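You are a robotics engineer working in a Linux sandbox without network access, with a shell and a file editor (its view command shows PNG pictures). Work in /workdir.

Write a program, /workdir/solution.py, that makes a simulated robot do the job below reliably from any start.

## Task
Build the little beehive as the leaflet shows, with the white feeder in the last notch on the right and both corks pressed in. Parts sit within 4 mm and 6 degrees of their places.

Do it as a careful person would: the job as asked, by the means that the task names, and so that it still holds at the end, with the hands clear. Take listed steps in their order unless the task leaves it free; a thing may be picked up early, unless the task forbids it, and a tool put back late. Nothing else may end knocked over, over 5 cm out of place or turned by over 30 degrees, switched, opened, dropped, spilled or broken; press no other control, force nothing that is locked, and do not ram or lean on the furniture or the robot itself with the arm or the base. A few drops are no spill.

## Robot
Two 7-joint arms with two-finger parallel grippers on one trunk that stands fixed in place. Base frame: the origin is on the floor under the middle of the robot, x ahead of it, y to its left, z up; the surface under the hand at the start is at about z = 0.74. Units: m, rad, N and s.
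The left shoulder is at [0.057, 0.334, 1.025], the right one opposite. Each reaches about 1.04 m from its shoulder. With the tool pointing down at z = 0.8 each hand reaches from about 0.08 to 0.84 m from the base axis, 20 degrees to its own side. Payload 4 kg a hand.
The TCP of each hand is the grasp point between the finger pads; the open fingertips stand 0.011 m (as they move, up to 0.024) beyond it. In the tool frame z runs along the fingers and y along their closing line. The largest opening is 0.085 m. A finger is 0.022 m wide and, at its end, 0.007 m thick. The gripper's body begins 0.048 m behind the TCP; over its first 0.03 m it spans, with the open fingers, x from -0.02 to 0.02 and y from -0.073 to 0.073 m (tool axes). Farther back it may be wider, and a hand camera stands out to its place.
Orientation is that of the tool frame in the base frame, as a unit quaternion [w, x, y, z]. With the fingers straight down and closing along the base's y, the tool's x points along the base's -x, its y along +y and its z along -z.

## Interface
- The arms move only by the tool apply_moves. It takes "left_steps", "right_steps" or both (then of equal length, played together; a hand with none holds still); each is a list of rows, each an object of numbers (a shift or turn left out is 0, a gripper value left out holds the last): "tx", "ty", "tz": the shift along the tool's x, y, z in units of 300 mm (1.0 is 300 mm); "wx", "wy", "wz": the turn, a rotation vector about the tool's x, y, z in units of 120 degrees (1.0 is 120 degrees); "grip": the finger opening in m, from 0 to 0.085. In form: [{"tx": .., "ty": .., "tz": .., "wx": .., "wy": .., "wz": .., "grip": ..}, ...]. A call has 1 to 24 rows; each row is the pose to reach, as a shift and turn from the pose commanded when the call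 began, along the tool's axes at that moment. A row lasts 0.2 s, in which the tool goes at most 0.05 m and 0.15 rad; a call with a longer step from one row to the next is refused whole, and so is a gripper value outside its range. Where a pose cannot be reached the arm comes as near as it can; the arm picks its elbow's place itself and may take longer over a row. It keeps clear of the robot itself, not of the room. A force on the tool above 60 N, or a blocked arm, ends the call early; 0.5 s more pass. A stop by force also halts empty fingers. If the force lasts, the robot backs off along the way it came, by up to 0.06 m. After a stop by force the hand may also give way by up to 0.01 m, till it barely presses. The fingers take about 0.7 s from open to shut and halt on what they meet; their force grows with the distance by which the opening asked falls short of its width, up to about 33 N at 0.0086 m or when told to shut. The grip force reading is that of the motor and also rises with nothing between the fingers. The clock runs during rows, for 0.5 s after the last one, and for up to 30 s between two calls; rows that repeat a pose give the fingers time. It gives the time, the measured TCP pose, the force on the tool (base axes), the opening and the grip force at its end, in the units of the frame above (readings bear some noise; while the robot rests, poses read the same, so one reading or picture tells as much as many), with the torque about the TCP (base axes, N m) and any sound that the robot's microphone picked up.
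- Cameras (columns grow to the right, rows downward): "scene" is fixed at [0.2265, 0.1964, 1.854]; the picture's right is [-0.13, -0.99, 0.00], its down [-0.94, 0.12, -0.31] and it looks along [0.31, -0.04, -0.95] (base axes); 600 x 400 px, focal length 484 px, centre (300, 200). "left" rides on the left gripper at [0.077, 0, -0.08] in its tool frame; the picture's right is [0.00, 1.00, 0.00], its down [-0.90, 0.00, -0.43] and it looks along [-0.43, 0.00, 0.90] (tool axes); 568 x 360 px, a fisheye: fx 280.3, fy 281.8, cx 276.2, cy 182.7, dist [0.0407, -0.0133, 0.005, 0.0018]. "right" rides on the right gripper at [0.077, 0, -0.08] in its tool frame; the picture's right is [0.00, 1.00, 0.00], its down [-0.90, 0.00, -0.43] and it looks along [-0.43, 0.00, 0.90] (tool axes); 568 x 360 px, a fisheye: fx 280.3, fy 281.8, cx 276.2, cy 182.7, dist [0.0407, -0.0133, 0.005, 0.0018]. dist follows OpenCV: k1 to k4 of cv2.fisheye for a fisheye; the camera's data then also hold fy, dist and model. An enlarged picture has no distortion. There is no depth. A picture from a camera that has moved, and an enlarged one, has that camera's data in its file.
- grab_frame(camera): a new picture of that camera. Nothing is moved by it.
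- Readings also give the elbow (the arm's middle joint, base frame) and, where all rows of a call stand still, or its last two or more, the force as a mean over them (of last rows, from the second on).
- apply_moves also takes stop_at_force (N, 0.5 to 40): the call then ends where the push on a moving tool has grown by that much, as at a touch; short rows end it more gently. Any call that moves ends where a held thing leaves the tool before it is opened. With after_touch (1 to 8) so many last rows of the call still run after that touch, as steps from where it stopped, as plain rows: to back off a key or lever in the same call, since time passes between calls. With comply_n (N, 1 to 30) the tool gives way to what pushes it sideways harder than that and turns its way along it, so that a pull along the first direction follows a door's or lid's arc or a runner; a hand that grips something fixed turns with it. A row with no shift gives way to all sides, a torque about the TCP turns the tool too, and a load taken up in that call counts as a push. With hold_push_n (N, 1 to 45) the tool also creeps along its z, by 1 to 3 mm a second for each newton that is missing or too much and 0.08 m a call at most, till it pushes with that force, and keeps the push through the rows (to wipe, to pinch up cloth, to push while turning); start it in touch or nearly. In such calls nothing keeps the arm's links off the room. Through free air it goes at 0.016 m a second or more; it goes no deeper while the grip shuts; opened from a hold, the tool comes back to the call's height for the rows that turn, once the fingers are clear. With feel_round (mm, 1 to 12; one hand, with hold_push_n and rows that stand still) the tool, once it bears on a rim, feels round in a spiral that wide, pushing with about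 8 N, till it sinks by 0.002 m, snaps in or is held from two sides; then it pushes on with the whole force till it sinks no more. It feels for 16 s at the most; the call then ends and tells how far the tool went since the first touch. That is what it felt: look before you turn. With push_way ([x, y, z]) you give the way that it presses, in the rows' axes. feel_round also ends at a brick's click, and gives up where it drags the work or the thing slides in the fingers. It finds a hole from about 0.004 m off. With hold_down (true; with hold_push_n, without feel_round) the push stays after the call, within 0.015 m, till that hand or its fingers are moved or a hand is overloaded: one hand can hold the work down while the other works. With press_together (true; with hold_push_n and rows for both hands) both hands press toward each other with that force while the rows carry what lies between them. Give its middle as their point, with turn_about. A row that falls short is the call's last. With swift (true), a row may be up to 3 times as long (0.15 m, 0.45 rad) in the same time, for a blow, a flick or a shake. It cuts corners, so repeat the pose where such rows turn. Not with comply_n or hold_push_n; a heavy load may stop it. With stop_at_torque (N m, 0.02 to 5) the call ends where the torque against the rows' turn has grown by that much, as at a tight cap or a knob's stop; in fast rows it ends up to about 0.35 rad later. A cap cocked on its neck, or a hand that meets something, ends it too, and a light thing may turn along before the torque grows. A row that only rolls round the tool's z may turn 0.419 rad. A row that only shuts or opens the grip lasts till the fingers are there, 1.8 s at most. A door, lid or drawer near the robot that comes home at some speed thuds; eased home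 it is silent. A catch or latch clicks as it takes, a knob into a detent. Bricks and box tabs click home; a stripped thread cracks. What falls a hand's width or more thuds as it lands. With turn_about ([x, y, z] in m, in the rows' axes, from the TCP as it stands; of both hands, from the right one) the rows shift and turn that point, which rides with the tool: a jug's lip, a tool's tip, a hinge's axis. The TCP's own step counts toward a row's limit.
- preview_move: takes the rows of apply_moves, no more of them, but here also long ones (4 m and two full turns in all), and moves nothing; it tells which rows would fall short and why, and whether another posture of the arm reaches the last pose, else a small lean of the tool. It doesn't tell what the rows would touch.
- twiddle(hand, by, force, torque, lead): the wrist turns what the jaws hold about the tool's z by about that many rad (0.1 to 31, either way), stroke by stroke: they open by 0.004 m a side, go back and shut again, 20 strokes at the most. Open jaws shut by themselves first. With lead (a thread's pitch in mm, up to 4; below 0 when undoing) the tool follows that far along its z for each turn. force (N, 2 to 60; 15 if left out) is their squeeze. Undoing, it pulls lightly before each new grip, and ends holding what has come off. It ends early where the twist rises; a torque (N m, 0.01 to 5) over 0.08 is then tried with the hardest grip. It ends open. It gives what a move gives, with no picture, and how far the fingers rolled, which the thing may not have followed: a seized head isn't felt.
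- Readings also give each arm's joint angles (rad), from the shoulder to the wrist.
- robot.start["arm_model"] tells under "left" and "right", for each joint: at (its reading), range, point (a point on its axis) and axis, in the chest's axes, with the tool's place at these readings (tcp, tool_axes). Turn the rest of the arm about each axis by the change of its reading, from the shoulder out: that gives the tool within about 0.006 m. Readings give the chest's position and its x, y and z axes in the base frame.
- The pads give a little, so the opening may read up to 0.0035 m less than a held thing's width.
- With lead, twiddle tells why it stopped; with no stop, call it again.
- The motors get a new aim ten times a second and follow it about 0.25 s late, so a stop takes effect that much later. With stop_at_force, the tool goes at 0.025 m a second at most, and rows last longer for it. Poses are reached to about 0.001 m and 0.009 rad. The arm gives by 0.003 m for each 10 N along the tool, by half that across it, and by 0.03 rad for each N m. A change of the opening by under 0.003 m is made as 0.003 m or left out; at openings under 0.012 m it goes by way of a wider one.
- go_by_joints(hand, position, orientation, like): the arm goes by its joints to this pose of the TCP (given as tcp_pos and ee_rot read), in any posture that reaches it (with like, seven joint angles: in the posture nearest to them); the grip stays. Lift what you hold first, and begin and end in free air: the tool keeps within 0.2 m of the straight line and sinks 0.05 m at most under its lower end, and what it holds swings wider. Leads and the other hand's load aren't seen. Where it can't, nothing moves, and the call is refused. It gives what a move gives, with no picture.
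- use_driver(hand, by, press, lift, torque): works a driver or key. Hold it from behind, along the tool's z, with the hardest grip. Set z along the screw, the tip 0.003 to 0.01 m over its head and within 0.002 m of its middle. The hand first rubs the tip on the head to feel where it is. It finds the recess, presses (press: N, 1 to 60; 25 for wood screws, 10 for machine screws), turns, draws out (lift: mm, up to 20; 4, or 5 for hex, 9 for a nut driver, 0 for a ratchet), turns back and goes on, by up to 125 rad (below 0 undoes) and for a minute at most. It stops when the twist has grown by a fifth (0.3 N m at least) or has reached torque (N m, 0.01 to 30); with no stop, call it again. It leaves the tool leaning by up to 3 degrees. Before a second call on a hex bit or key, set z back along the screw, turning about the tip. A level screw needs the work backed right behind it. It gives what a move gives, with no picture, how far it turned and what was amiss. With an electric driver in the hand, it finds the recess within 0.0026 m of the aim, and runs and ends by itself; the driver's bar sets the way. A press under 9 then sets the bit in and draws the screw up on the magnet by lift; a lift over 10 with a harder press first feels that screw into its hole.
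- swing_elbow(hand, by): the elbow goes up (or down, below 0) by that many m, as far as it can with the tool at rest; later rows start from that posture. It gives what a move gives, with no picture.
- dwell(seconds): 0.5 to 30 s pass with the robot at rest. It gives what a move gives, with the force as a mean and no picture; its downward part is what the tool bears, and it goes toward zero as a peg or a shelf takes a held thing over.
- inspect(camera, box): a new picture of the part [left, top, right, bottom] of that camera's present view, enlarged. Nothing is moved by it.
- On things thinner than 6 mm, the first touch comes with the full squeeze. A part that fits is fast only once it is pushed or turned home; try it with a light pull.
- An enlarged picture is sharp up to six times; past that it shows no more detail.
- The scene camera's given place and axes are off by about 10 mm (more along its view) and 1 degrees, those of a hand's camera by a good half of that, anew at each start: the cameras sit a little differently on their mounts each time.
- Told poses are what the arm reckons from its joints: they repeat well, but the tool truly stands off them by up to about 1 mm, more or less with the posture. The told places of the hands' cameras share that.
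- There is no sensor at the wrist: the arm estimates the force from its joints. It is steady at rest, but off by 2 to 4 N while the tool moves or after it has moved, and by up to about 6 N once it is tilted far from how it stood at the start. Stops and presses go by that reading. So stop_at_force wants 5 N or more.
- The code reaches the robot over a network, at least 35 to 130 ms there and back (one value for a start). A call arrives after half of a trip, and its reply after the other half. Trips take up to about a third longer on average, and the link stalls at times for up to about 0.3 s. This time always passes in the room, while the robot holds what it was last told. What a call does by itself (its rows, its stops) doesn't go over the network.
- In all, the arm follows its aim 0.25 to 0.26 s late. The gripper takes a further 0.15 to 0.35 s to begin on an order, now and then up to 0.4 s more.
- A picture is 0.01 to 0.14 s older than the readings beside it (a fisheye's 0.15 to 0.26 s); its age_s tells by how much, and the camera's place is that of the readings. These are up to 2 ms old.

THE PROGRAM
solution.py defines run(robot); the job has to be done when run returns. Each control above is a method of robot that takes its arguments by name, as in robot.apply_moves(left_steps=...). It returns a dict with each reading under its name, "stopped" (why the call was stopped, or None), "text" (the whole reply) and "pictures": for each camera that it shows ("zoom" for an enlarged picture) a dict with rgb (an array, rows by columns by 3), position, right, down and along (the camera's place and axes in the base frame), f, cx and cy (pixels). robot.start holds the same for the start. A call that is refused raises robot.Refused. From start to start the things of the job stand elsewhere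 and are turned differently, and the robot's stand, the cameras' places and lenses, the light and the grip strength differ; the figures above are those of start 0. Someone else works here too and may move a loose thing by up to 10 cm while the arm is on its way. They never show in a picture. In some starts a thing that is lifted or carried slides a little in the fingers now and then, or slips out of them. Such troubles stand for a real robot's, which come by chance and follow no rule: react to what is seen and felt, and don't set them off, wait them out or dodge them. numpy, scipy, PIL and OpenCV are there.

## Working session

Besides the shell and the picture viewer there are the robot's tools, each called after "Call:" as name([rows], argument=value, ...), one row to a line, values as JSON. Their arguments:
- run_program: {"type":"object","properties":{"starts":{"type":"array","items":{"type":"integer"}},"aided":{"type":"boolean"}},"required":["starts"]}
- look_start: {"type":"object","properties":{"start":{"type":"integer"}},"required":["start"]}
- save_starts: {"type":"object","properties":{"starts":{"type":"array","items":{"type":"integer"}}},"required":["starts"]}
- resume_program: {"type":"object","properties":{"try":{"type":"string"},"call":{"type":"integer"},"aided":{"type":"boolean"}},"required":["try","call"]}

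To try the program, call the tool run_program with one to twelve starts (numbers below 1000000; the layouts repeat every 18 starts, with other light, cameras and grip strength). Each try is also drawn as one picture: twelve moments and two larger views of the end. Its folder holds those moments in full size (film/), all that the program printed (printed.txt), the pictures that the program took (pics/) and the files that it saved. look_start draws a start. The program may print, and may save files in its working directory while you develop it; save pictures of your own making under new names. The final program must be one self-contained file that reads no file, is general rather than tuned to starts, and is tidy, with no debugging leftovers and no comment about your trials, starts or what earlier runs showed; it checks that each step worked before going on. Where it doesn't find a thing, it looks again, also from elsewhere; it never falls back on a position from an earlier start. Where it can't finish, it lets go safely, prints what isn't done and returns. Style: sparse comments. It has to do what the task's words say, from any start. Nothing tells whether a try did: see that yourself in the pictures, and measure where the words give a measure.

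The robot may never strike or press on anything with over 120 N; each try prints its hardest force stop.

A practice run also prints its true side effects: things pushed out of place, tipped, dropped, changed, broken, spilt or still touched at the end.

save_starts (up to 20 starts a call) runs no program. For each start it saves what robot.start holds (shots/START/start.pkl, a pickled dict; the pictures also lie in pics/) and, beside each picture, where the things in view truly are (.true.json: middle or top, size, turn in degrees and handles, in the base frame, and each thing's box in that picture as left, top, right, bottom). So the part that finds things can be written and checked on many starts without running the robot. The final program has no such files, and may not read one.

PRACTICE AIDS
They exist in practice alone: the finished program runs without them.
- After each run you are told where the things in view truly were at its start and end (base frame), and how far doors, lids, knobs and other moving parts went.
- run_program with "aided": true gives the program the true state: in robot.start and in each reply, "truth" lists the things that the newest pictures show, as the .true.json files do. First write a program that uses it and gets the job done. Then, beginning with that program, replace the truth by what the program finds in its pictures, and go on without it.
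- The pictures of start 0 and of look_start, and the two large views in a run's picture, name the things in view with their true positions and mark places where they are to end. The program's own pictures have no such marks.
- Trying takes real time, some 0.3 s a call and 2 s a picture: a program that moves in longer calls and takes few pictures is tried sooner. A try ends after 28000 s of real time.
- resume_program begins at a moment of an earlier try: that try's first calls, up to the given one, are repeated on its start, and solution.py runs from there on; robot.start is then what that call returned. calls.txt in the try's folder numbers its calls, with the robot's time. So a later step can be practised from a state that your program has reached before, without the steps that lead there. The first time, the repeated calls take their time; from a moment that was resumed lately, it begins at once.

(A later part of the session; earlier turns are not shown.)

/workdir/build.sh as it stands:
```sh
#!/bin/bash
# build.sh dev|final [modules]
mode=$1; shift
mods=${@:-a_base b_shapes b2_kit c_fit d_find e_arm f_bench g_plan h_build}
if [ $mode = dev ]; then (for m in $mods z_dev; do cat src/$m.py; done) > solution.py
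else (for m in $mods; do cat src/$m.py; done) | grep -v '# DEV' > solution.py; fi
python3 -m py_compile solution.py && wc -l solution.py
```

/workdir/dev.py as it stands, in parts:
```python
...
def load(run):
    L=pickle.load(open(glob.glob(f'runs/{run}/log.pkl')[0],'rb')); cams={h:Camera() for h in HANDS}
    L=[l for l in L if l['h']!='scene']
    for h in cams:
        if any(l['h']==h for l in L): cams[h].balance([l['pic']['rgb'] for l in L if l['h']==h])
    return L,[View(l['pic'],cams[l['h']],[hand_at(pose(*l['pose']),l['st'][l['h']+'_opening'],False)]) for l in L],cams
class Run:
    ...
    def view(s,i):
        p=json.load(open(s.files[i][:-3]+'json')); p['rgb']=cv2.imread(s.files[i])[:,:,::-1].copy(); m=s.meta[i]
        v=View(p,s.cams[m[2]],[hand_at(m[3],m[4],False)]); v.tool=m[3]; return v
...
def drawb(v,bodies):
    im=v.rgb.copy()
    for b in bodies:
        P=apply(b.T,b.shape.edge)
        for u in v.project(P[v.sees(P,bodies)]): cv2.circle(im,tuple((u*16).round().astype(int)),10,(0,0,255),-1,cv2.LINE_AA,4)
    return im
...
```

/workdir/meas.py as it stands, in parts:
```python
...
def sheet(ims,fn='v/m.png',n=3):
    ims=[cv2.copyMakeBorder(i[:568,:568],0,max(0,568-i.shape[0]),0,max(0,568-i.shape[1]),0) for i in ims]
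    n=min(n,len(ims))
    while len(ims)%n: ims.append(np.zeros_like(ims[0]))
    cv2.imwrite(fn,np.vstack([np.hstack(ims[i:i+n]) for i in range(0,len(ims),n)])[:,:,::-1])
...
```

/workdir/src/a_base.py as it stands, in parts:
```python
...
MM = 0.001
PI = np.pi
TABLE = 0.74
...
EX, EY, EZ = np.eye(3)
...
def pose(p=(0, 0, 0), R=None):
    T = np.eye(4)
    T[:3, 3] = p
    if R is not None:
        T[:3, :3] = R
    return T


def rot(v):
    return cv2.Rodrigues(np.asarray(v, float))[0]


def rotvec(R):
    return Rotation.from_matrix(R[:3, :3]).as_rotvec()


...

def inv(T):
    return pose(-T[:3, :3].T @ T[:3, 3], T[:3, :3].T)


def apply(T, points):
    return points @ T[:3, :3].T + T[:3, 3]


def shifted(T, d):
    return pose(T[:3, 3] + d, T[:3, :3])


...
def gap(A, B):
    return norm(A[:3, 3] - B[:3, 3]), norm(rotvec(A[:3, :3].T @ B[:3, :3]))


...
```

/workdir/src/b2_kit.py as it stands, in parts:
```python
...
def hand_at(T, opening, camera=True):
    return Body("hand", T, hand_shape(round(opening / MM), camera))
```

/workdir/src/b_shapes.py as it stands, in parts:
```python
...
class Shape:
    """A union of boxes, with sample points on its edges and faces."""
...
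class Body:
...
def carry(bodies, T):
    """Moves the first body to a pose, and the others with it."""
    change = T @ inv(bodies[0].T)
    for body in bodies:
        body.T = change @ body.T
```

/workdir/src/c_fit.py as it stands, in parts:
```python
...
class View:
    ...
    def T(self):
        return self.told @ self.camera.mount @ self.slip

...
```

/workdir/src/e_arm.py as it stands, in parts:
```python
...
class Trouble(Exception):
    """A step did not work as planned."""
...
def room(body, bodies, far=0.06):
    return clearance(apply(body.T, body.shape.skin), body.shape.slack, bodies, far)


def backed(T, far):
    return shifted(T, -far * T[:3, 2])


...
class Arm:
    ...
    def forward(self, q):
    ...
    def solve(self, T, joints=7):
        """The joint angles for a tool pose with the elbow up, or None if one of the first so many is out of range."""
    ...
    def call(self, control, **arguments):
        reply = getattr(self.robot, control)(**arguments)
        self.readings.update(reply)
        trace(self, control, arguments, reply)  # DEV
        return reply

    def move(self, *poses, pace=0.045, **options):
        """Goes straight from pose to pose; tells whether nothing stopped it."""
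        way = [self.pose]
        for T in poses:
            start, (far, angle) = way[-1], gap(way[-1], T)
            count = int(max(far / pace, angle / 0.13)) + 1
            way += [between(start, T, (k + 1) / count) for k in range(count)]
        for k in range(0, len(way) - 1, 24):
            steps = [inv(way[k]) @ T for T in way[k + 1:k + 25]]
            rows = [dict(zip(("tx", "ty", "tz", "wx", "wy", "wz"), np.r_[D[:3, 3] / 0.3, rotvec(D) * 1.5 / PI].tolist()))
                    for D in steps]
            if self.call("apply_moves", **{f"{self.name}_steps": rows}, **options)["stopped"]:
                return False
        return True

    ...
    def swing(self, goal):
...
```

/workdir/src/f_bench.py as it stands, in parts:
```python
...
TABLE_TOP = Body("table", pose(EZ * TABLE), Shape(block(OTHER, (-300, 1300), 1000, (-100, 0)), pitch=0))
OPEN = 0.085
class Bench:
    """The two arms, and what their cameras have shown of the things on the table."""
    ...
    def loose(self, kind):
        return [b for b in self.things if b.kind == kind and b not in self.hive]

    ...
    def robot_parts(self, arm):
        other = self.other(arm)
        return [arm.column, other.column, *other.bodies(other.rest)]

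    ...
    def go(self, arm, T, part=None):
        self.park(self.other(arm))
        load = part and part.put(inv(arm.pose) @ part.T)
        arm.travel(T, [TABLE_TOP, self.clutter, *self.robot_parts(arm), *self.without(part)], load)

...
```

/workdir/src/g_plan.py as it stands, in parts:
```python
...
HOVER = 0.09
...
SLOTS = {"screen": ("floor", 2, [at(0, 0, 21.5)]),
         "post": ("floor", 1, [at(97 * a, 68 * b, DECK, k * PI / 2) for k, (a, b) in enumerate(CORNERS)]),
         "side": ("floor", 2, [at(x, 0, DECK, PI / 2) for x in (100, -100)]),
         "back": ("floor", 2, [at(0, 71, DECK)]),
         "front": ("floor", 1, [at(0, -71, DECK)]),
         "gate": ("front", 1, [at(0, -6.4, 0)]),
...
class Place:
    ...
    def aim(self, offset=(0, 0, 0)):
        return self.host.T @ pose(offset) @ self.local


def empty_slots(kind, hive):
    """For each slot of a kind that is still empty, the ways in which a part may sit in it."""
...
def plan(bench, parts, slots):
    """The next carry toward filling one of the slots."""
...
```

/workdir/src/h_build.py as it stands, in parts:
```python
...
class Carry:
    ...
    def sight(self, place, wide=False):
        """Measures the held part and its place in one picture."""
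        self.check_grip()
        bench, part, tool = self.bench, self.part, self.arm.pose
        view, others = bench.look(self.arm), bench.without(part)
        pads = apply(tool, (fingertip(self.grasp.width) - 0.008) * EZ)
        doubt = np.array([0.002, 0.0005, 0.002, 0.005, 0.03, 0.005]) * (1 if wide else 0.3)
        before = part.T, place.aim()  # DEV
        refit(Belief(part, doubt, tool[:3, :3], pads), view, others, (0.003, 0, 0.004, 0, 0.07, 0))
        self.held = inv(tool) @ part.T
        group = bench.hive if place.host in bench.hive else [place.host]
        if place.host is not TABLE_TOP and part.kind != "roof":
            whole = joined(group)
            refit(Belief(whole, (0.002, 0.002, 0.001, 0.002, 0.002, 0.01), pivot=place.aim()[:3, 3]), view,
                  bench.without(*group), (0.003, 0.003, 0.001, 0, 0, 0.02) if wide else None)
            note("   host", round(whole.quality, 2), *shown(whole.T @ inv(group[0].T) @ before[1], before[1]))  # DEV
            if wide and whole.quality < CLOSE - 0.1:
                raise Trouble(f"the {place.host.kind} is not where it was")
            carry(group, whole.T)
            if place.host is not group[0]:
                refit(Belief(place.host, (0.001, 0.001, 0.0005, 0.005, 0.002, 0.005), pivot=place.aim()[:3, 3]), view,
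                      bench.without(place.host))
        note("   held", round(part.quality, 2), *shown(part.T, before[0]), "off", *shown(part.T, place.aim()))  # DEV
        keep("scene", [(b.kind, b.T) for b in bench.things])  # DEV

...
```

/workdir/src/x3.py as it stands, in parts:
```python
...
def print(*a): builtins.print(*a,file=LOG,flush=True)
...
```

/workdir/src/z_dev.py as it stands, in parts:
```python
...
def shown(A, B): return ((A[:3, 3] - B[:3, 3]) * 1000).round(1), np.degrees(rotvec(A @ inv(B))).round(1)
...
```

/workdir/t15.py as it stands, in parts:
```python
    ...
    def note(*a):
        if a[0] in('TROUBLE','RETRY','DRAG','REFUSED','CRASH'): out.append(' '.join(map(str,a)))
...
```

```bash
cd /workdir; rm -f v/o1; python3 - <<'E'
p='src/a_base.py'; s=open(p).read()
s=s.replace('''def inv(T):
    return pose(-T[:3, :3].T @ T[:3, 3], T[:3, :3].T)
''','''def inv(T):
    return pose(-T[:3, :3].T @ T[:3, 3], T[:3, :3].T)


def squared(T):
    """The same pose, rid of rounding errors."""
    return pose(T[:3, 3], rot(rotvec(T)))
''')
open(p,'w').write(s)
p='src/b_shapes.py'; s=open(p).read()
s=s.replace("body.T = change @ body.T","body.T = squared(change @ body.T)")
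open(p,'w').write(s)
p='src/e_arm.py'; s=open(p).read()
s=s.replace('''            count = int(max(far / pace''','''            if far > 0.6:
                raise Trouble("too far for a straight move")
            count = int(max(far / pace''')
open(p,'w').write(s)
p='src/h_build.py'; s=open(p).read()
s=s.replace("self.held = inv(tool) @ part.T","self.held = squared(inv(tool) @ part.T)")
open(p,'w').write(s)
E
./build.sh dev; (timeout 250 python3 t15.py 2 7 2>&1 | head -30 > v/o1 &); timeout 250 python3 t15.py 0 13 2>&1 | head -30; sleep 5; tail v/o1
```

```text
1859 solution.py
The hive is built.
0 790 49 {}
The hive is built.
13 853 64 {'TROUBLE no free way for the arm': 3}
```

Call:
run_program(starts=[2,7,8,14], aided=true)

```text
start 2: the program ran to its end; ended at 841 s after 499 calls; force stops 0; side effects: none; picture: runs/012_start2/film.png
truly, at the start (base frame, m): hive floor middle [0.502, 0.05, 0.753], turned -90.0 degrees; floor screen middle [0.342, 0.116, 0.748], turned -88.0 degrees; corner post middle [0.642, 0.25, 0.807], turned 161.0 degrees; corner post middle [0.482, 0.515, 0.807], turned -80.0 degrees; corner post middle [0.657, 0.457, 0.807], turned 169.0 degrees; corner post middle [0.653, 0.363, 0.807], turned 42.0 degrees; hive front middle [0.359, 0.312, 0.796], turned -80.0 degrees; hive back middle [0.51, 0.337, 0.796], turned -80.0 degrees; hive side middle [0.412, 0.321, 0.796], turned -80.0 degrees; hive side middle [0.461, 0.329, 0.796], turned -80.0 degrees; entrance gate middle [0.73, 0.047, 0.743], turned 144.0 degrees; comb frame middle [0.352, -0.129, 0.804], turned -92.0 degrees; comb frame middle [0.35, -0.169, 0.804], turned -92.0 degrees; comb frame middle [0.348, -0.209, 0.804], turned -92.0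 degrees; comb frame middle [0.347, -0.249, 0.804], turned -92.0 degrees; comb frame middle [0.345, -0.289, 0.804], turned -92.0 degrees
truly, at the end (base frame, m): hive floor middle [0.502, 0.05, 0.753], turned -90.0 degrees; floor screen middle [0.52, 0.05, 0.768], turned -90.0 degrees; corner post middle [0.588, 0.147, 0.819], turned -180.0 degrees; corner post middle [0.452, 0.147, 0.819], turned -91.0 degrees; corner post middle [0.588, -0.047, 0.819], turned 90.0 degrees; corner post middle [0.452, -0.047, 0.819], turned 0.0 degrees; hive front middle [0.446, 0.05, 0.816], turned -90.0 degrees; hive back middle [0.591, 0.05, 0.816], turned -90.0 degrees; hive side middle [0.521, 0.15, 0.816], turned -180.0 degrees; hive side middle [0.521, -0.05, 0.816], turned 180.0 degrees; entrance gate middle [0.433, 0.05, 0.8], turned -90.0 degrees; comb frame middle [0.352, -0.129, 0.804], turned -92.0 degrees; comb frame middle [0.35, -0.169, 0.804], turned -92.0 degrees; comb frame middle [0.348, -0.209, 0.804], turned -92.0 degrees; comb frame middle [0.347, -0.249, 0.804], turned -92.0 degrees; comb frame middle [0.345, -0.289, 0.804], turned -92.0 degrees
Stopped: no way was found to take the gate. Not set in: 1 x gate, 5 x frame, 1 x feeder, 1 x roof, 2 x cork.

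start 7: the program ran to its end; ended at 625 s after 388 calls; force stops 0; side effects: none; picture: runs/012_start7/film.png
truly, at the start (base frame, m): hive floor middle [0.564, 0.079, 0.753], turned -91.0 degrees; floor screen middle [0.378, 0.097, 0.748], turned -177.0 degrees; corner post middle [0.484, 0.545, 0.807], turned -59.0 degrees; corner post middle [0.587, 0.6, 0.807], turned -95.0 degrees; corner post middle [0.725, 0.224, 0.807], turned 87.0 degrees; corner post middle [0.708, 0.01, 0.807], turned 74.0 degrees; hive front middle [0.389, 0.363, 0.796], turned -99.0 degrees; hive back middle [0.541, 0.341, 0.796], turned -99.0 degrees; hive side middle [0.442, 0.355, 0.796], turned -99.0 degrees; hive side middle [0.491, 0.348, 0.796], turned -99.0 degrees; entrance gate middle [0.763, 0.465, 0.743], turned -18.0 degrees; comb frame middle [0.409, -0.111, 0.804], turned -93.0 degrees; comb frame middle [0.408, -0.151, 0.804], turned -93.0 degrees; comb frame middle [0.406, -0.191, 0.804], turned -93.0 degrees; comb frame middle [0.404, -0.231, 0.804], turned -93.0 degrees; comb frame middle [0.402, -0.271, 0.804], turned -93.0 degrees
truly, at the end (base frame, m): hive floor middle [0.564, 0.079, 0.753], turned -91.0 degrees; floor screen middle [0.583, 0.079, 0.768], turned 90.0 degrees; corner post middle [0.515, 0.176, 0.819], turned -90.0 degrees; corner post middle [0.651, 0.175, 0.819], turned 179.0 degrees; corner post middle [0.513, -0.017, 0.819], turned -1.0 degrees; corner post middle [0.649, -0.019, 0.819], turned 89.0 degrees; hive front middle [0.508, 0.079, 0.816], turned -91.0 degrees; hive back middle [0.654, 0.078, 0.816], turned -90.0 degrees; hive side middle [0.583, 0.178, 0.816], turned 179.0 degrees; hive side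 middle [0.581, -0.021, 0.816], turned 179.0 degrees; entrance gate middle [0.42, 0.313, 0.773], turned -98.0 degrees; comb frame middle [0.409, -0.111, 0.804], turned -93.0 degrees; comb frame middle [0.408, -0.151, 0.804], turned -93.0 degrees; comb frame middle [0.406, -0.191, 0.804], turned -93.0 degrees; comb frame middle [0.404, -0.231, 0.804], turned -93.0 degrees; comb frame middle [0.402, -0.271, 0.804], turned -93.0 degrees
Stopped: too many tries with the gate. Not set in: 1 x gate, 5 x frame, 1 x feeder, 1 x roof, 2 x cork.

start 8: the program ran to its end; ended at 750 s after 436 calls; force stops 0; side effects: none; picture: runs/012_start8/film.png
truly, at the start (base frame, m): hive floor middle [0.552, 0.0, 0.753], turned -90.0 degrees; floor screen middle [0.368, -0.034, 0.748], turned -67.0 degrees; corner post middle [0.695, 0.305, 0.807], turned -1.0 degrees; corner post middle [0.441, 0.159, 0.807], turned 94.0 degrees; corner post middle [0.496, 0.454, 0.807], turned 43.0 degrees; corner post middle [0.697, 0.444, 0.807], turned 63.0 degrees; hive front middle [0.376, 0.259, 0.796], turned -88.0 degrees; hive back middle [0.529, 0.265, 0.796], turned -88.0 degrees; hive side middle [0.43, 0.261, 0.796], turned -88.0 degrees; hive side middle [0.48, 0.263, 0.796], turned -88.0 degrees; entrance gate middle [0.407, 0.415, 0.743], turned 120.0 degrees; comb frame middle [0.408, -0.218, 0.804], turned -86.0 degrees; comb frame middle [0.411, -0.258, 0.804], turned -86.0 degrees; comb frame middle [0.414, -0.298, 0.804], turned -86.0 degrees; comb frame middle [0.417, -0.338, 0.804], turned -86.0 degrees; comb frame middle [0.421, -0.378, 0.804], turned -86.0 degrees
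truly, at the end (base frame, m): hive floor middle [0.552, 0.0, 0.753], turned -90.0 degrees; floor screen middle [0.57, 0.0, 0.768], turned -90.0 degrees; corner post middle [0.502, -0.097, 0.819], turned 0.0 degrees; corner post middle [0.638, -0.097, 0.819], turned 90.0 degrees; corner post middle [0.502, 0.097, 0.819], turned -90.0 degrees; corner post middle [0.638, 0.097, 0.819], turned -180.0 degrees; hive front middle [0.495, 0.001, 0.816], turned -90.0 degrees; hive back middle [0.641, 0.001, 0.816], turned -90.0 degrees; hive side middle [0.571, -0.1, 0.816], turned 180.0 degrees; hive side middle [0.57, 0.1, 0.816], turned -180.0 degrees; entrance gate middle [0.483, 0.001, 0.8], turned -90.0 degrees; comb frame middle [0.408, -0.218, 0.804], turned -86.0 degrees; comb frame middle [0.411, -0.258, 0.804], turned -86.0 degrees; comb frame middle [0.414, -0.298, 0.804], turned -86.0 degrees; comb frame middle [0.417, -0.338, 0.804], turned -86.0 degrees; comb frame middle [0.421, -0.378, 0.804], turned -86.0 degrees
Stopped: no way was found to take the gate. Not set in: 1 x gate, 5 x frame, 1 x feeder, 1 x roof, 2 x cork.

start 14: the program ran to its end; ended at 1097 s after 608 calls; force stops 0; side effects: none; picture: runs/012_start14/film.png
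truly, at the start (base frame, m): hive floor middle [0.547, 0.111, 0.753], turned 16.0 degrees; floor screen middle [0.33, 0.147, 0.748], turned 4.0 degrees; corner post middle [0.52, 0.577, 0.807], turned -124.0 degrees; corner post middle [0.495, 0.303, 0.803], turned 177.0 degrees; corner post middle [0.676, 0.445, 0.807], turned 134.0 degrees; corner post middle [0.642, 0.377, 0.807], turned -79.0 degrees; hive front middle [0.312, 0.388, 0.796], turned -91.0 degrees; hive back middle [0.461, 0.386, 0.796], turned -91.0 degrees; hive side middle [0.365, 0.387, 0.796], turned -91.0 degrees; hive side middle [0.415, 0.387, 0.796], turned -91.0 degrees; entrance gate middle [0.659, 0.571, 0.743], turned 20.0 degrees; comb frame middle [0.362, -0.082, 0.804], turned -91.0 degrees; comb frame middle [0.361, -0.122, 0.804], turned -91.0 degrees; comb frame middle [0.36, -0.162, 0.804], turned -91.0 degrees; comb frame middle [0.36, -0.202, 0.804], turned -91.0 degrees; comb frame middle [0.359, -0.242, 0.804], turned -91.0 degrees
truly, at the end (base frame, m): hive floor middle [0.547, 0.111, 0.753], turned 16.0 degrees; floor screen middle [0.543, 0.128, 0.768], turned 16.0 degrees; corner post middle [0.617, 0.221, 0.819], turned -164.0 degrees; corner post middle [0.468, 0.036, 0.819], turned 18.0 degrees; corner post middle [0.654, 0.09, 0.819], turned 104.0 degrees; corner post middle [0.43, 0.167, 0.819], turned -74.0 degrees; hive front middle [0.562, 0.057, 0.816], turned 16.0 degrees; hive back middle [0.523, 0.197, 0.816], turned -164.0 degrees; hive side middle [0.446, 0.101, 0.816], turned -74.0 degrees; hive side middle [0.638, 0.157, 0.816], turned -74.0 degrees; entrance gate middle [0.565, 0.045, 0.8], turned 16.0 degrees; comb frame middle [0.362,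 -0.082, 0.804], turned -91.0 degrees; comb frame middle [0.361, -0.122, 0.804], turned -91.0 degrees; comb frame middle [0.36, -0.162, 0.804], turned -91.0 degrees; comb frame middle [0.36, -0.202, 0.804], turned -91.0 degrees; comb frame middle [0.359, -0.242, 0.804], turned -91.0 degrees
Stopped: a gate was not found. Not set in: 1 x gate, 5 x frame, 1 x feeder, 1 x roof, 2 x cork.
```

```bash
cd /workdir; cat > lg.sh <<'E'
#!/bin/bash
# lg.sh RUN : compact job list
for d in runs/*$1*; do echo "== $d"; grep -E '^(JOB|SITS|TROUBLE|RETRY|FOUND|absent|recount|DRAG|CRASH|REFUSED|pressed)' $d/log.txt | awk '/^JOB/{printf "\n%s", $2; for(i=3;i<=NF;i++) if($i=="to") printf ">%s", $(i+1); next} /^SITS/{printf " ok(%s,%s)", $3,$4; next} {printf " | %s", $0}' | tr '\n' ';' | sed 's/>floor//g'; echo; done
E
chmod +x lg.sh; ./lg.sh 012_; awk '/^JOB/{n++} n==2' runs/012_start8/log.txt | cut -c1-150
```

```text
== runs/012_start14
 | FOUND stand 0.00 back 0.65 [];screen ok(1.0,0.3);post ok(1.1,0.7);post ok(0.6,0.2);post ok(0.8,0.2);post | REFUSED [ 0.731  0.577  0.     0.951  0.002  1.609 -0.451] ok(1.2,0.4);side ok(3.6,3.0);side ok(2.5,2.4);side ok(0.6,0.1);back ok(0.7,0.1);front ok(0.9,0.3);gate>rack ok(4.9,9.7);gate>front | TROUBLE no free way for the arm;gate>front | TROUBLE no free way for the arm;gate>front | TROUBLE no free way for the arm;gate>front | TROUBLE no free way for the arm;gate>front | TROUBLE the gate is not where it was | recount ['gate'] | recount ['gate'] | recount ['gate'] | recount ['gate'] | recount ['gate'] | recount ['gate'] | recount ['gate'] | recount ['gate'] | recount ['gate']
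== runs/012_start2
 | FOUND stand 0.00 [];screen ok(0.7,0.2);post ok(0.6,0.3);post ok(0.8,0.6);post ok(0.7,0.6);post | TROUBLE the arm was stopped on its way | recount [];post | TROUBLE the post is not where it was | recount [];post ok(1.4,0.7);side ok(1.4,1.1);side ok(3.0,0.8);back | RETRY back 0.11597434386391281 ok(1.1,1.1);front ok(1.2,0.2);gate>table ok(0.2,0.3);gate>rack ok(4.7,11.2);gate>front ok(14.3,179.9)
== runs/012_start7
 | FOUND stand 0.00 [];screen ok(0.9,0.3);post ok(1.1,0.2);post ok(0.8,0.2);post ok(0.4,0.5);post ok(1.2,0.3);side ok(1.1,0.5);side ok(2.9,2.8);back ok(0.6,0.4);front ok(0.6,0.2);gate>rack ok(4.9,10.6);gate>front | TROUBLE no free way for the arm;gate>front | TROUBLE no free way for the arm;gate>front | TROUBLE no free way for the arm;gate>front | TROUBLE no free way for the arm;gate>front | TROUBLE no free way for the arm;gate>front | TROUBLE no free way for the arm;gate>front | TROUBLE no free way for the arm;gate>front | TROUBLE no free way for the arm;gate>front | TROUBLE no free way for the arm;gate>front | TROUBLE no free way for the arm;gate>front | TROUBLE no free way for the arm
== runs/012_start8
 | FOUND stand 0.00 [];screen ok(0.9,0.3);post ok(2.0,0.5);post ok(1.5,0.7);post ok(1.9,0.4);post ok(2.3,0.5);side ok(2.8,3.3);side ok(1.3,1.8);back ok(0.8,0.2);front ok(0.4,0.2);gate>rack ok(6.0,10.8);gate>front ok(14.8,179.6)
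JOB post [0.496 0.453 0.807] to floor left 1.2 0.03 [0. 0.]
   #78 190s/196 l move [571.   -0.  916.3] F [-0.1 -1.5  1.1] o 0.0851
   #79 200s/201 l jgo [496.7 452.6 960.3] F [ 0.2 -0.6  0.8] o 0.0851 q [-0.25  0.42  0.04  1.62 -0.02  1.1  -2.  ]
   #80 pic 29
spot post 0.92 [ 0.5  0.3 -0.8] [-0.  -0.1  0.5]
   #81 201s/203 l grip 0.054 [496.8 452.6 960.3] F [ 0.1 -0.5  0.9] o 0.0545
   #82 204s/205 l move stop_at_f=7.0 [496.6 451.7 910.2] F [-0.8  0.   3.2] o 0.0545
   #83 pic 30
spot post 0.91 [-0.1  0.  -0.1] [0.1 0.  0.2]
   #84 206s/208 l move stop_at_f=7.0 [497.1 453.2 903.9] F [-0.5 -1.   3. ] o 0.0545
   #85 208s/208 l move stop_at_f=7.0 [496.9 452.6 881.9] F [-0.4  0.6  2.6] o 0.0545
   #86 209s/209 l move stop_at_f=7.0 [496.9 451.8 869.6] F [-0.5 -1.7  3.3] o 0.0545
   #87 211s/210 l grip 0.000 [496.9 451.8 869.8] F [-0.2 -1.3  2.6] o 0.03
   #88 213s/212 l move stop_at_f=12 [497.1 451.5 904.8] F [-1.  -1.8 -0.1] o 0.03
   #89 215s/214 l move [ 496.2  451.4 1063.4] F [-0.3 -0.5  0.3] o 0.03
   #90 220s/220 l jgo [ 500.6   96.7 1080.2] F [2.1 0.4 0.3] o 0.03 q [ 0.48  0.46 -0.01  1.16  0.    1.53 -0.5 ]
   #91 222s/221 l move [500.2  96.9 921.4] F [-1.1 -2.   1.1] o 0.03
   #92 pic 31
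   host 0.86 [ 0.  -0.2  0.6] [-0.   0.1  0.1]
   held 0.89 [-1.4 -0.8 -0.6] [-0.7  0.2 -0. ] off [-1.  -0.9 37.7] [-0.7 -0.  -0.3]
   #93 223s/224 l move stop_at_f=7.0 [500.9  97.  905.8] F [-0.9  0.4  0.4] o 0.03
   #94 pic 32
   host 0.86 [-0.1  0.  -0.3] [-0.   0.1  0. ]
   held 0.85 [ 1.  -0.2  0.6] [-0.1 -0.4 -0. ] off [ 0.1  0.3 23. ] [-0.1 -0.2  0.1]
   #95 225s/226 l move stop_at_f=7.0 [501.3  95.7 899.7] F [-0.7 -0.4  1.2] o 0.03
   #96 pic 33
   host 0.85 [0.  0.  0.2] [-0.   0.1 -0. ]
   held 0.89 [-0.3  0.1 -0.4] [-0.   0.2  0. ] off [ 0.2 -0.9 16.3] [-0.1 -0.1  0.2]
   #97 226s/229 l move stop_at_f=7.0 [501.9  96.7 901. ] F [-1.2  0.3  1.1] o 0.03
   #98 pic 34
   host 0.85 [-0.1 -0.1 -0.2] [-0.   0.1  0. ]
   held 0.87 [ 0.  -0.4 -0.2] [-0.  -0.1 -0. ] off [ 0.9 -0.2 17.7] [-0.1 -0.2 -0.5]
   #99 227s/231 l move stop_at_f=7.0 [502.2  96.7 899.8] F [-0.7  0.2  0.2] o 0.03
   #100 pic 35
   host 0.85 [-0.   0.   0.2] [-0.   0.1 -0. ]
   held 0.89 [-0.3 -0.1  0. ] [ 0.  0. -0.] off [ 0.2  0.5 16.3] [0.3 0.1 0. ]
   #101 231s/236 l move stop_at_f=7.0 [501.1  96.6 882. ] F [-1.4 -0.7  6.3] o 0.03
   #102 pic 36
   host 0.87 [ 0.2  0.1 -0.4] [-0.   0.1  0.1]
   held 0.84 [ 0.2  0.1 -0.1] [0.  0.1 0. ] off [-0.6  0.4 -1.3] [ 0.3 -0.  -0. ]
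   #103 233s/238 l grip 0.054 [501.1  96.6 882. ] F [-0.6 -1.2  2.6] o 0.0545
   #104 235s/239 l move stop_at_f=10 [501.   96.3 910.1] F [ 0.1  0.4 -0.1] o 0.0545
   #105 236s/240 l move [501.9  95.3 971.7] F [ 0. -1.  0.] o 0.0545
   #106 237s/240 l grip 0.085 [502.2  95.4 972. ] F [ 0.9 -1.5  0.5] o 0.0851
   #107 pic 37
spot post 0.79 [-0.6 -0.  -0.1] [-0.1 -0.3 -0.3]
SITS post 2.0 0.5 237.0
```

```bash
cd /workdir; awk '/^JOB/{n++} n==6' runs/012_start8/log.txt | grep -v -E 'host|grip' | tail -32 | cut -c1-130; grep -B8 -A14 'TROUBLE the arm was stopped' runs/012_start2/log.txt | cut -c1-170
cat > ov.py <<'E'
# ov.py RUN pic ids... : overlays
exec(open('dev.py').read())
r=Run(sys.argv[1]); ims=[]
for a in sys.argv[2:]:
    i=int(a.rstrip('r')); v=r.view(i); sc=[k for k in r.K if k[1]=='scene' and k[0]<=i] or [k for k in r.K if k[1]=='scene'][:1]
    im=v.rgb.copy() if a[-1]=='r' else drawb(v,[Body(k,T) for k,T in sc[-1][2]]); cv2.putText(im,a,(5,25),0,0.8,(255,255,0),2); ims.append(im)
sheet(ims)
E
```

```text
   #209 416s/399 l move [ 573.4  100.3 1010.4] F [-0.6 -0.9  1.8] o 0.0119
   #210 pic 65
   held 0.85 [ 0.4  0.5 -1.2] [-0.1 -0.7  0.1] off [  2.2   0.5 143.8] [-0.  -0.7  0.4]
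   #211 418s/402 l move stop_at_f=7.0 [574.1 101.2 994.4] F [ 1.5 -1.3  1.3] o 0.0119
   #212 pic 66
   held 0.86 [-0.3 -0.1 -0. ] [ 0.   0.3 -0. ] off [  0.9   1.9 127.8] [ 0.2  0.6 -0.1]
   #213 420s/405 l move stop_at_f=7.0 [573.3 100.6 990.2] F [ 0.2 -2.1  0.9] o 0.0119
   #214 pic 67
   held 0.87 [-0.4 -0.   0. ] [ 0.   0.2 -0. ] off [  0.6   0.6 123.5] [-0.1  0.5 -0.1]
   #215 422s/408 l move stop_at_f=7.0 [572.9 100.3 978.6] F [ 0.  -2.1  1.7] o 0.0119
   #216 pic 68
   held 0.78 [ 0.  -0.2 -0.1] [ 0.   0.1 -0.1] off [  1.1   0.5 111.7] [-0.1 -0.1 -0.2]
   #217 424s/413 l move stop_at_f=7.0 [572.1  99.8 952.3] F [-0.6 -0.9  0.9] o 0.0119
   #218 pic 69
   held 0.84 [ 0.1 -0.   0.1] [ 0.  -0.1 -0. ] off [ 0.8 -0.2 85. ] [-0.2 -0.   0.1]
   #219 427s/417 l move stop_at_f=7.0 [572.7  99.8 925.9] F [ 0.1 -0.1  1.4] o 0.0119
   #220 pic 70
   held 0.84 [-0.1  0.1  0.1] [-0.  -0.1  0. ] off [ 1.2 -0.4 58.9] [-0.2 -0.2  0.2]
   #221 429s/421 l move stop_at_f=7.0 [571.6 100.6 898.9] F [ 0.6 -1.1  0.4] o 0.0119
   #222 pic 71
   held 0.84 [ 0.2 -0.1 -0. ] [ 0.  0. -0.] off [-0.   1.1 31.8] [ 0.1  0.3 -0.4]
   #223 431s/424 l move stop_at_f=7.0 [571.1  99.6 871.7] F [ 0.1 -0.1 -0.5] o 0.0119
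   #224 pic 72
   held 0.7 [ 0. -0.  0.] [ 0. -0. -0.] off [ 0.2 -0.1  4.4] [ 0.2  0.  -0. ]
   #225 434s/428 l move stop_at_f=7.0 [570.8  99.9 866.6] F [-0.8 -0.7  2.6] o 0.0119 STOP stopped in row 6 (left hand): the force
   #226 pic 73
   held 0.79 [0. 0. 0.] [-0. -0.  0.] off [ 0.6 -0.1 -0.6] [-0.1 -0.1 -0.1]
   #228 438s/431 l move stop_at_f=10 [570.7  99.8 896.3] F [ 0.5 -0.1  1.4] o 0.036
   #229 439s/432 l move [571.7 100.6 957.1] F [0.9 0.  3.1] o 0.036
   #231 pic 74
spot side 0.79 [-0.2  5.7 -0. ] [3.4 0.  0.2]
SITS side 2.8 3.3 440.0
spot post 0.82 [ 0.   0.3 -0.3] [-0.  -0.1  0.5]
   #165 328s/328 l move stop_at_f=7.0 [657.8 457.1 905.5] F [ 0.4 -0.5  0.5] o 0.054
   #166 330s/329 l move stop_at_f=7.0 [658.5 457.8 882.7] F [ 0.7 -1.3  1.3] o 0.054
   #167 331s/329 l move stop_at_f=7.0 [658.2 457.  871.4] F [ 1.5 -0.8  0.6] o 0.054
   #168 333s/331 l grip 0.000 [658.6 456.6 871.8] F [ 1.7 -0.3  1. ] o 0.03
   #169 335s/332 l move stop_at_f=12 [658.3 456.7 906.3] F [ 1.  -0.6 -0.1] o 0.03
   #170 338s/336 l move [ 657.2  457.1 1065.3] F [ 0.8 -1.3  0.6] o 0.03
   #171 339s/337 l jgo [ 674.4  305.5 1071.7] F [ 1.  -8.9  0.6] o 0.0 q [ 0.02  0.83 -0.02  0.5  -0.    1.81  0.56] STOP stopped (left hand): the held thing left the too
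TROUBLE the arm was stopped on its way
   #172 341s/338 l grip 0.054 [ 674.   318.3 1072.5] F [ 0.7 -1.1  0.5] o 0.0545
   #173 343s/339 l move stop_at_f=10 [ 674.7  317.1 1101.5] F [ 1.9  0.1 -0.4] o 0.0545
   #174 344s/339 l move [ 674.   317.3 1113. ] F [ 1.1 -1.5  0.5] o 0.0545 left hand out of reach, approached as far as the arm can
   #175 345s/340 l grip 0.085 [ 674.   317.3 1113.1] F [ 1.1 -1.6  0. ] o 0.0853
   #176 350s/342 l jgo [ 395.8  -13.9 1098.6] F [ 1.6 -0.7 -0.1] o 0.0853 q [ 0.74  0.16 -0.07  1.57  0.01  1.06 -0.01]
   #177 pic 54
   #178 352s/345 l jgo [ 517.2  114.4 1098.6] F [ 0.9 -0.6 -0.6] o 0.0853 q [ 0.44  0.21  0.    1.51 -0.    1.07  0.01]
   #179 pic 55
   #180 354s/348 l jgo [ 648.9   -4.3 1098.4] F [0.7 0.4 1.4] o 0.0853 q [ 0.51  0.66 -0.01  0.81  0.    1.32 -0.  ]
   #181 pic 56
   #182 356s/351 l jgo [ 525.8 -153.1 1098. ] F [ 1.6 -1.3  0.7] o 0.0853 q [ 0.8   0.64 -0.01  0.84  0.01  1.3  -0.01]
   #183 pic 57
   #184 358s/353 l move [ 532.1  -19.6 1099.5] F [ 1.4 -1.9  0.5] o 0.0853
   #185 pic 58
```

```bash
cd /workdir; awk '/^JOB gate/{n++} n==2' runs/012_start8/log.txt | grep -v -E 'grip' | cut -c1-130 | awk '/ pic /{p=$3; next} /host|spot/{printf "p%s ",p} {print}'; for s in 7 14; do grep -A3 '^JOB gate' runs/012_start$s/log.txt | grep -E 'JOB|pic|spot' | head -4;  done; grep -B2 'TROUBLE the gate is not' runs/012_start14/log.txt
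```

```text
JOB gate [0.358 0.214 0.772] to front right 2.3 0.0178 [46. 20.]
   #400 685s/692 l move [410.4 216.2 930. ] F [ 0.3 -0.8  0.3] o 0.0848
   #401 688s/693 l jgo [ 372.3  487.9 1018.2] F [ 0.5 -1.1 -0.1] o 0.0848 q [-0.57  0.29 -0.09  1.63 -0.01  1.44  2.22]
   #402 690s/695 l jgo [ 159.5  625.6 1095.6] F [ 0.3 -0.6  0.9] o 0.0848 q [-1.11 -0.    0.14  1.7   0.    1.44  1.6 ]
   #403 696s/700 r jgo [ 400.9 -525.6 1045.8] F [-0.5 -1.5 -0.8] o 0.0851 q [-0.23  0.24  0.06  1.64  0.31  1.34  1.15]
   #404 699s/702 r jgo [ 523.4 -182.1  997.6] F [ 0.9 -1.1  0.6] o 0.0851 q [ 0.66  0.48 -0.01  1.56  0.63  1.25  1.1 ]
   #405 702s/703 r jgo [263.2 208.8 935. ] F [-0.2 -0.9 -0.5] o 0.0851 q [ 1.59  0.72 -0.02  1.49  0.92  1.14  1.08]
   #406 704s/704 r move [262.8 209.8 864.4] F [ 0.7 -0.4 -0.1] o 0.0851
p130 spot gate 0.82 [2.5 0.6 2.4] [ 0.  -1.1 -0.1]
   #409 708s/708 r move stop_at_f=7.0 [298.6 211.4 830.6] F [-0.9 -1.  -1.7] o 0.0422
p131 spot gate 0.85 [-0.4 -0.1 -0.3] [-0.3  0.6  0.5]
   #411 710s/711 r move stop_at_f=7.0 [304.2 211.8 827. ] F [ 0.4 -0.5 -1.1] o 0.0422
   #412 712s/712 r move stop_at_f=7.0 [320.7 212.2 812.2] F [ 0.5  0.5 -0.5] o 0.0422
   #413 713s/713 r move stop_at_f=7.0 [328.5 212.5 804.3] F [ 0.  -0.6 -0.2] o 0.0422
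   #415 718s/717 r move stop_at_f=12 [328.4 212.  857.3] F [ 0.8 -1.2 -1.8] o 0.0182
   #416 722s/720 r jgo [451.4  -0.4 906.1] F [ 0.2  0.2 -0.7] o 0.0182 q [ 0.85  0.48 -0.01  1.78  0.43  0.69  1.98]
p132    host 0.74 [0.3 0.4 0.3] [ 0.   0.1 -0. ]
   held 0.78 [ 0.3  0.1 -0.2] [ 0.1  0.4 -0. ] off [-17.1  -0.8  64.6] [0.1 0.3 0. ]
   #418 724s/724 r move stop_at_f=7.0 [463.9   1.2 887.1] F [-0.5 -0.2 -1.3] o 0.0182
p133    host 0.75 [0.1 0.1 0.3] [ 0.1 -0.1  0.1]
   held 0.78 [ 0.  -0.1  0.1] [-0.   0.2 -0. ] off [-4.7  0.5 45.4] [-0.   0.5 -0.1]
   #420 726s/728 r move stop_at_f=7.0 [468.7   0.4 878.4] F [-0.5 -0.5 -0.6] o 0.0182
p134    host 0.77 [-0.1  0.  -0.3] [ 0. -0.  0.]
   held 0.83 [ 0. -0.  0.] [ 0.  -0.1 -0. ] off [ 0.8 -0.4 37.4] [-0.1 -0.3 -0.1]
   #422 728s/732 r move stop_at_f=7.0 [468.3   0.5 867.5] F [ 1.2  0.  -0.5] o 0.0182
p135    host 0.8 [ 0.  -0.1  0.2] [-0.  0.  0.]
   held 0.72 [ 0.1 -0.2 -0.3] [-0.  0. -0.] off [ 0.6 -0.4 25.9] [-0.1 -0.3 -0.1]
   #424 731s/736 r move stop_at_f=7.0 [468.8   0.4 846.4] F [ 1.  -0.1 -0.2] o 0.0182
p136    host 0.76 [-0.  0.  0.] [ 0. -0.  0.]
   held 0.74 [ 0.1  0.1 -0. ] [0. 0. 0.] off [ 0.4 -0.4  4.5] [-0.1  0.5 -0. ]
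   #426 733s/741 r move stop_at_f=7.0 [468.4   1.4 841.2] F [-1.5 -1.8  5.5] o 0.0182
p137    host 0.77 [-0.   0.1 -0.2] [-0.  -0.  -0.1]
   held 0.72 [ 0.1 -0.  -0.1] [-0. -0. -0.] off [ 1.4  0.8 -0.3] [ 0.2 -0.4 -0.2]
   #429 737s/746 r move stop_at_f=10 [457.6   0.9 866.6] F [ 0.2 -0.8 -0.9] o 0.0419
   #430 738s/747 r move [437.    1.2 925.8] F [ 1.1 -0.9 -0.4] o 0.0419
p138 spot gate 0.78 [-3.2 -0.5  0.2] [   3.9    0.4 -179.4]
SITS gate 14.8 179.6 739.5
   #433 742s/752 r move [436.5   0.9 960.5] F [-0.9 -0.9 -1.7] o 0.0851
   #434 745s/754 r jgo [ 503.2 -321.  1007.5] F [-0.8 -0.4 -0.3] o 0.0851 q [ 0.15  0.26 -0.04  1.72  0.28  1.03  1.86]
   #435 747s/755 r jgo [ 365.3 -555.9 1051.4] F [ 0.1 -0.8 -0.2] o 0.0851 q [-0.53  0.13  0.    1.71  0.14  1.24  1.73]
   #436 750s/757 r jgo [ 160.1 -626.2 1095.5] F [-0.3 -0.2 -0.8] o 0.0851 q [-1.03 -0.01  0.22  1.71 -0.    1.44  1.6 ]
JOB gate [0.762 0.467 0.744] to rack left 5.0 0.045 [34. 25.]
JOB gate [0.419 0.314 0.774] to front right 3.7 0.0178 [31.  5.]
JOB gate [0.419 0.314 0.774] to front right 3.7 0.0178 [31.  5.]
JOB gate [0.419 0.314 0.774] to front right 4.5 0.0178 [31.  5.]
JOB gate [0.659 0.571 0.744] to rack left 5.1 0.045 [34. 25.]
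JOB gate [0.447 0.34  0.774] to front right 2.9 0.0178 [35. 10.]
JOB gate [0.447 0.34  0.774] to front right 2.9 0.0178 [35. 10.]
JOB gate [0.447 0.34  0.774] to front right 3.7 0.0178 [35. 10.]
   #478 pic 159
spot gate 0.0 [0. 0. 0.] [0. 0. 0.]
TROUBLE the gate is not where it was
```

```bash
cd /workdir; timeout 100 python3 ov.py 012_start8 131 134r 138; cp v/m.png v/m1.png; timeout 100 python3 ov.py 012_start14 159 161 163;  python3 -c "
import cv2,numpy as np; cv2.imwrite('v/m.png',np.vstack([cv2.imread('v/m1.png'),cv2.imread('v/m.png')]))"; grep -E 'search gate' runs/012_start14/log.txt | head -3;  grep -B22 'TROUBLE the gate is not' runs/012_start14/log.txt | cut -c1-120 | grep -v host | tail -12
```

```text
search gate [0.87]
search gate []
search gate []
   #471 pic 157
   held 0.0 [ 0.  0. -0.] [0. 0. 0.] off [0.8 0.7 5.7] [ 0.  -0.   0.1]
   #472 798s/869 r move stop_at_f=7.0 [568.7  35.3 841.4] F [ 0.8 -5.2  7.4] o 0.0181
   #473 pic 158
   held 0.0 [0. 0. 0.] [0. 0. 0.] off [ 0.2  0.3 -0.6] [-0.  -0.1  0. ]
   #474 800s/873 r grip 0.042 [568.7  35.3 841.5] F [0.6 0.2 0.8] o 0.0422
   #475 802s/875 r move stop_at_f=10 [568.3  34.7 867.7] F [ 0.7  0.  -1.9] o 0.0422
   #476 803s/876 r move [569.   29.4 931.5] F [ 0.3 -0.3  0. ] o 0.0414
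   #477 805s/877 r grip 0.085 [568.9  29.4 931.7] F [0.5 0.  1. ] o 0.0851
   #478 pic 159
spot gate 0.0 [0. 0. 0.] [0. 0. 0.]
TROUBLE the gate is not where it was
```

View /workdir/v/m.png

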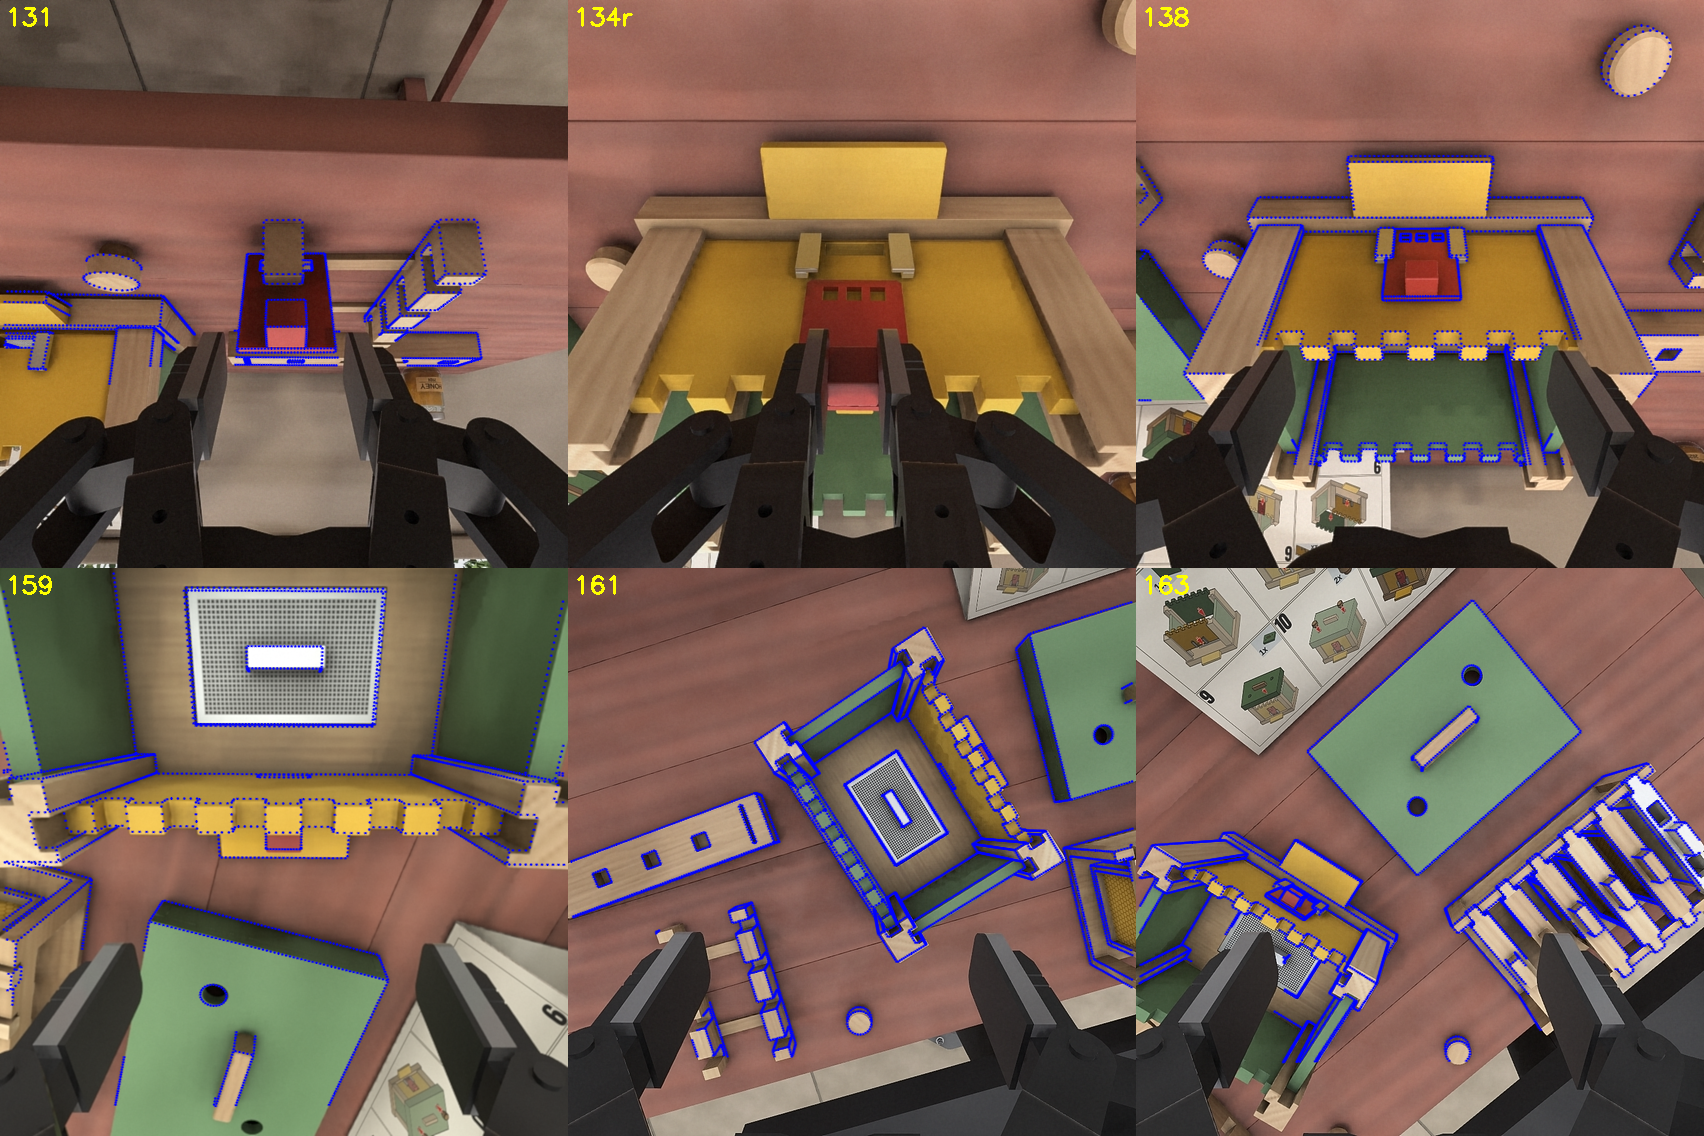

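```bash
cd /workdir; cat >> dev.py <<'E'
import types
def bench_at(run,pic=1e9):
    r=Run(run); s=int(r.dir.split('start')[-1]); b=Bench(types.SimpleNamespace(start=pickle.load(open(f'shots/{s%18}/start.pkl','rb'))))
    b.things=[Body(k,T) for k,T in [k for k in r.K if k[1]=='scene' and k[0]<=pic][-1][2]]
    g=[k for k in r.K if k[1]=='ground'][-1]; b.clutter=Body('clutter',pose(EZ*TABLE),Shape(g[2],pitch=0)); b.spots=g[3]
    b.hive=b.loose('floor')
    for kind in SLOTS:
        if any(x.kind==SLOTS[kind][0] for x in b.hive): b.hive+=[p for sl in empty_slots(kind,b.hive) for p in b.loose(kind) if gap(p.T,sl[0].aim())[0]<0.004]
    return r,b
E
timeout 200 python3 - <<'E'
exec(open('dev.py').read())
for run,pic in(('012_start7',1e9),('012_start14',148)):
    r,b=bench_at(run,pic)
    j=plan(b,b.loose('gate'),empty_slots('gate',b.hive)); T=backed(j.part.T@j.grasp.T,HOVER)
    print(j.arm.name,j.part.middle,[(x.kind,round(room(hand_at(T,OPEN),[x])*1000,1)) for x in [TABLE_TOP,b.clutter,*b.robot_parts(j.arm),*b.things] if room(hand_at(T,OPEN),[x])<0.05],j.arm.solve(T),[j.arm.solve(shifted(T,z*EZ)) is None for z in(.035,.07,.11,.16)])
E
grep -A12 '^JOB gate' runs/012_start7/log.txt | tail -22 | cut -c1-150
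```

```text
right [0.42 0.31 0.77] [('arm', 40.7), ('arm', -1.7)] [ 1.38  1.12 -0.    0.63  0.54  1.39 -1.63] [False, False, True, True]
right [0.45 0.34 0.77] [('arm', 33.8), ('arm', 0.4)] [ 1.38  1.13 -0.    0.68  0.65  1.28 -1.58] [False, False, False, True]
   #388 625s/661 l jgo [ 159.9  626.  1096.1] F [ 0.8 -1.4 -0.1] o 0.0847 q [-1.18 -0.    0.06  1.7   0.    1.44  0.05]
TROUBLE no free way for the arm
JOB gate [0.419 0.314 0.774] to front right 3.7 0.0178 [31.  5.]
TROUBLE no free way for the arm
JOB gate [0.419 0.314 0.774] to front right 4.5 0.0178 [31.  5.]
TROUBLE no free way for the arm
JOB gate [0.419 0.314 0.774] to front right 4.5 0.0178 [31.  5.]
TROUBLE no free way for the arm
JOB gate [0.419 0.314 0.774] to front right 5.3 0.0178 [31.  5.]
TROUBLE no free way for the arm
JOB gate [0.419 0.314 0.774] to front right 5.3 0.0178 [31.  5.]
TROUBLE no free way for the arm
JOB gate [0.419 0.314 0.774] to front right 6.1 0.0178 [31.  5.]
TROUBLE no free way for the arm
JOB gate [0.419 0.314 0.774] to front right 6.1 0.0178 [31.  5.]
TROUBLE no free way for the arm
JOB gate [0.419 0.314 0.774] to front right 6.9 0.0178 [31.  5.]
TROUBLE no free way for the arm
JOB gate [0.419 0.314 0.774] to front right 6.9 0.0178 [31.  5.]
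TROUBLE no free way for the arm
JOB gate [0.419 0.314 0.774] to front right 7.7 0.0178 [31.  5.]
TROUBLE no free way for the arm
```

```bash
cd /workdir; cat > src/x4.py <<'E'
def run(robot):
    b=Bench(robot); a=b.arms[0]; R=rot(EZ*0.3)@rot(EX*PI); C=pose([.55,.1,1.0],R); b.go(a,shifted(C,0.06*EZ)); a.swing(a.solve(C)); rng=np.random.default_rng(0); L=[]
    C=a.forward(a.solve(C))[0]
    def mv(d,n=1,hold=0,**o):
        nonlocal C
        D=inv(C)@shifted(C,np.array(d)*MM)
        rows=[dict(zip(("tx","ty","tz"),(D[:3,3]/0.3*min(k+1,n)/n).tolist())) for k in range(n+hold)]
        a.call("apply_moves",left_steps=rows,**o); C=C@D
        L.append((np.array(d),n,hold,bool(o),*shown(a.pose,C),a.joints))
    for o in ({},{"stop_at_force":7}):
        for hold in (0,4):
            for k in range(3): mv((0,0,-5),2,hold,**o)
            mv((0,0,0),1,hold,**o)
            for d in ((1,0,0),(1,0,0),(-1,0,0),(0,1,0),(0,-1,0),(0,-.5,0),(0,0,1),(0,0,-1)): mv(d,1,hold,**o)
            a.call("dwell",seconds=2); L.append((np.zeros(3),0,0,False,*shown(a.pose,C),a.joints))
    for l in L: note("E",*l[:6])
E
./build.sh dev a_base b_shapes b2_kit c_fit d_find e_arm f_bench x4
```

```text
1344 solution.py
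```

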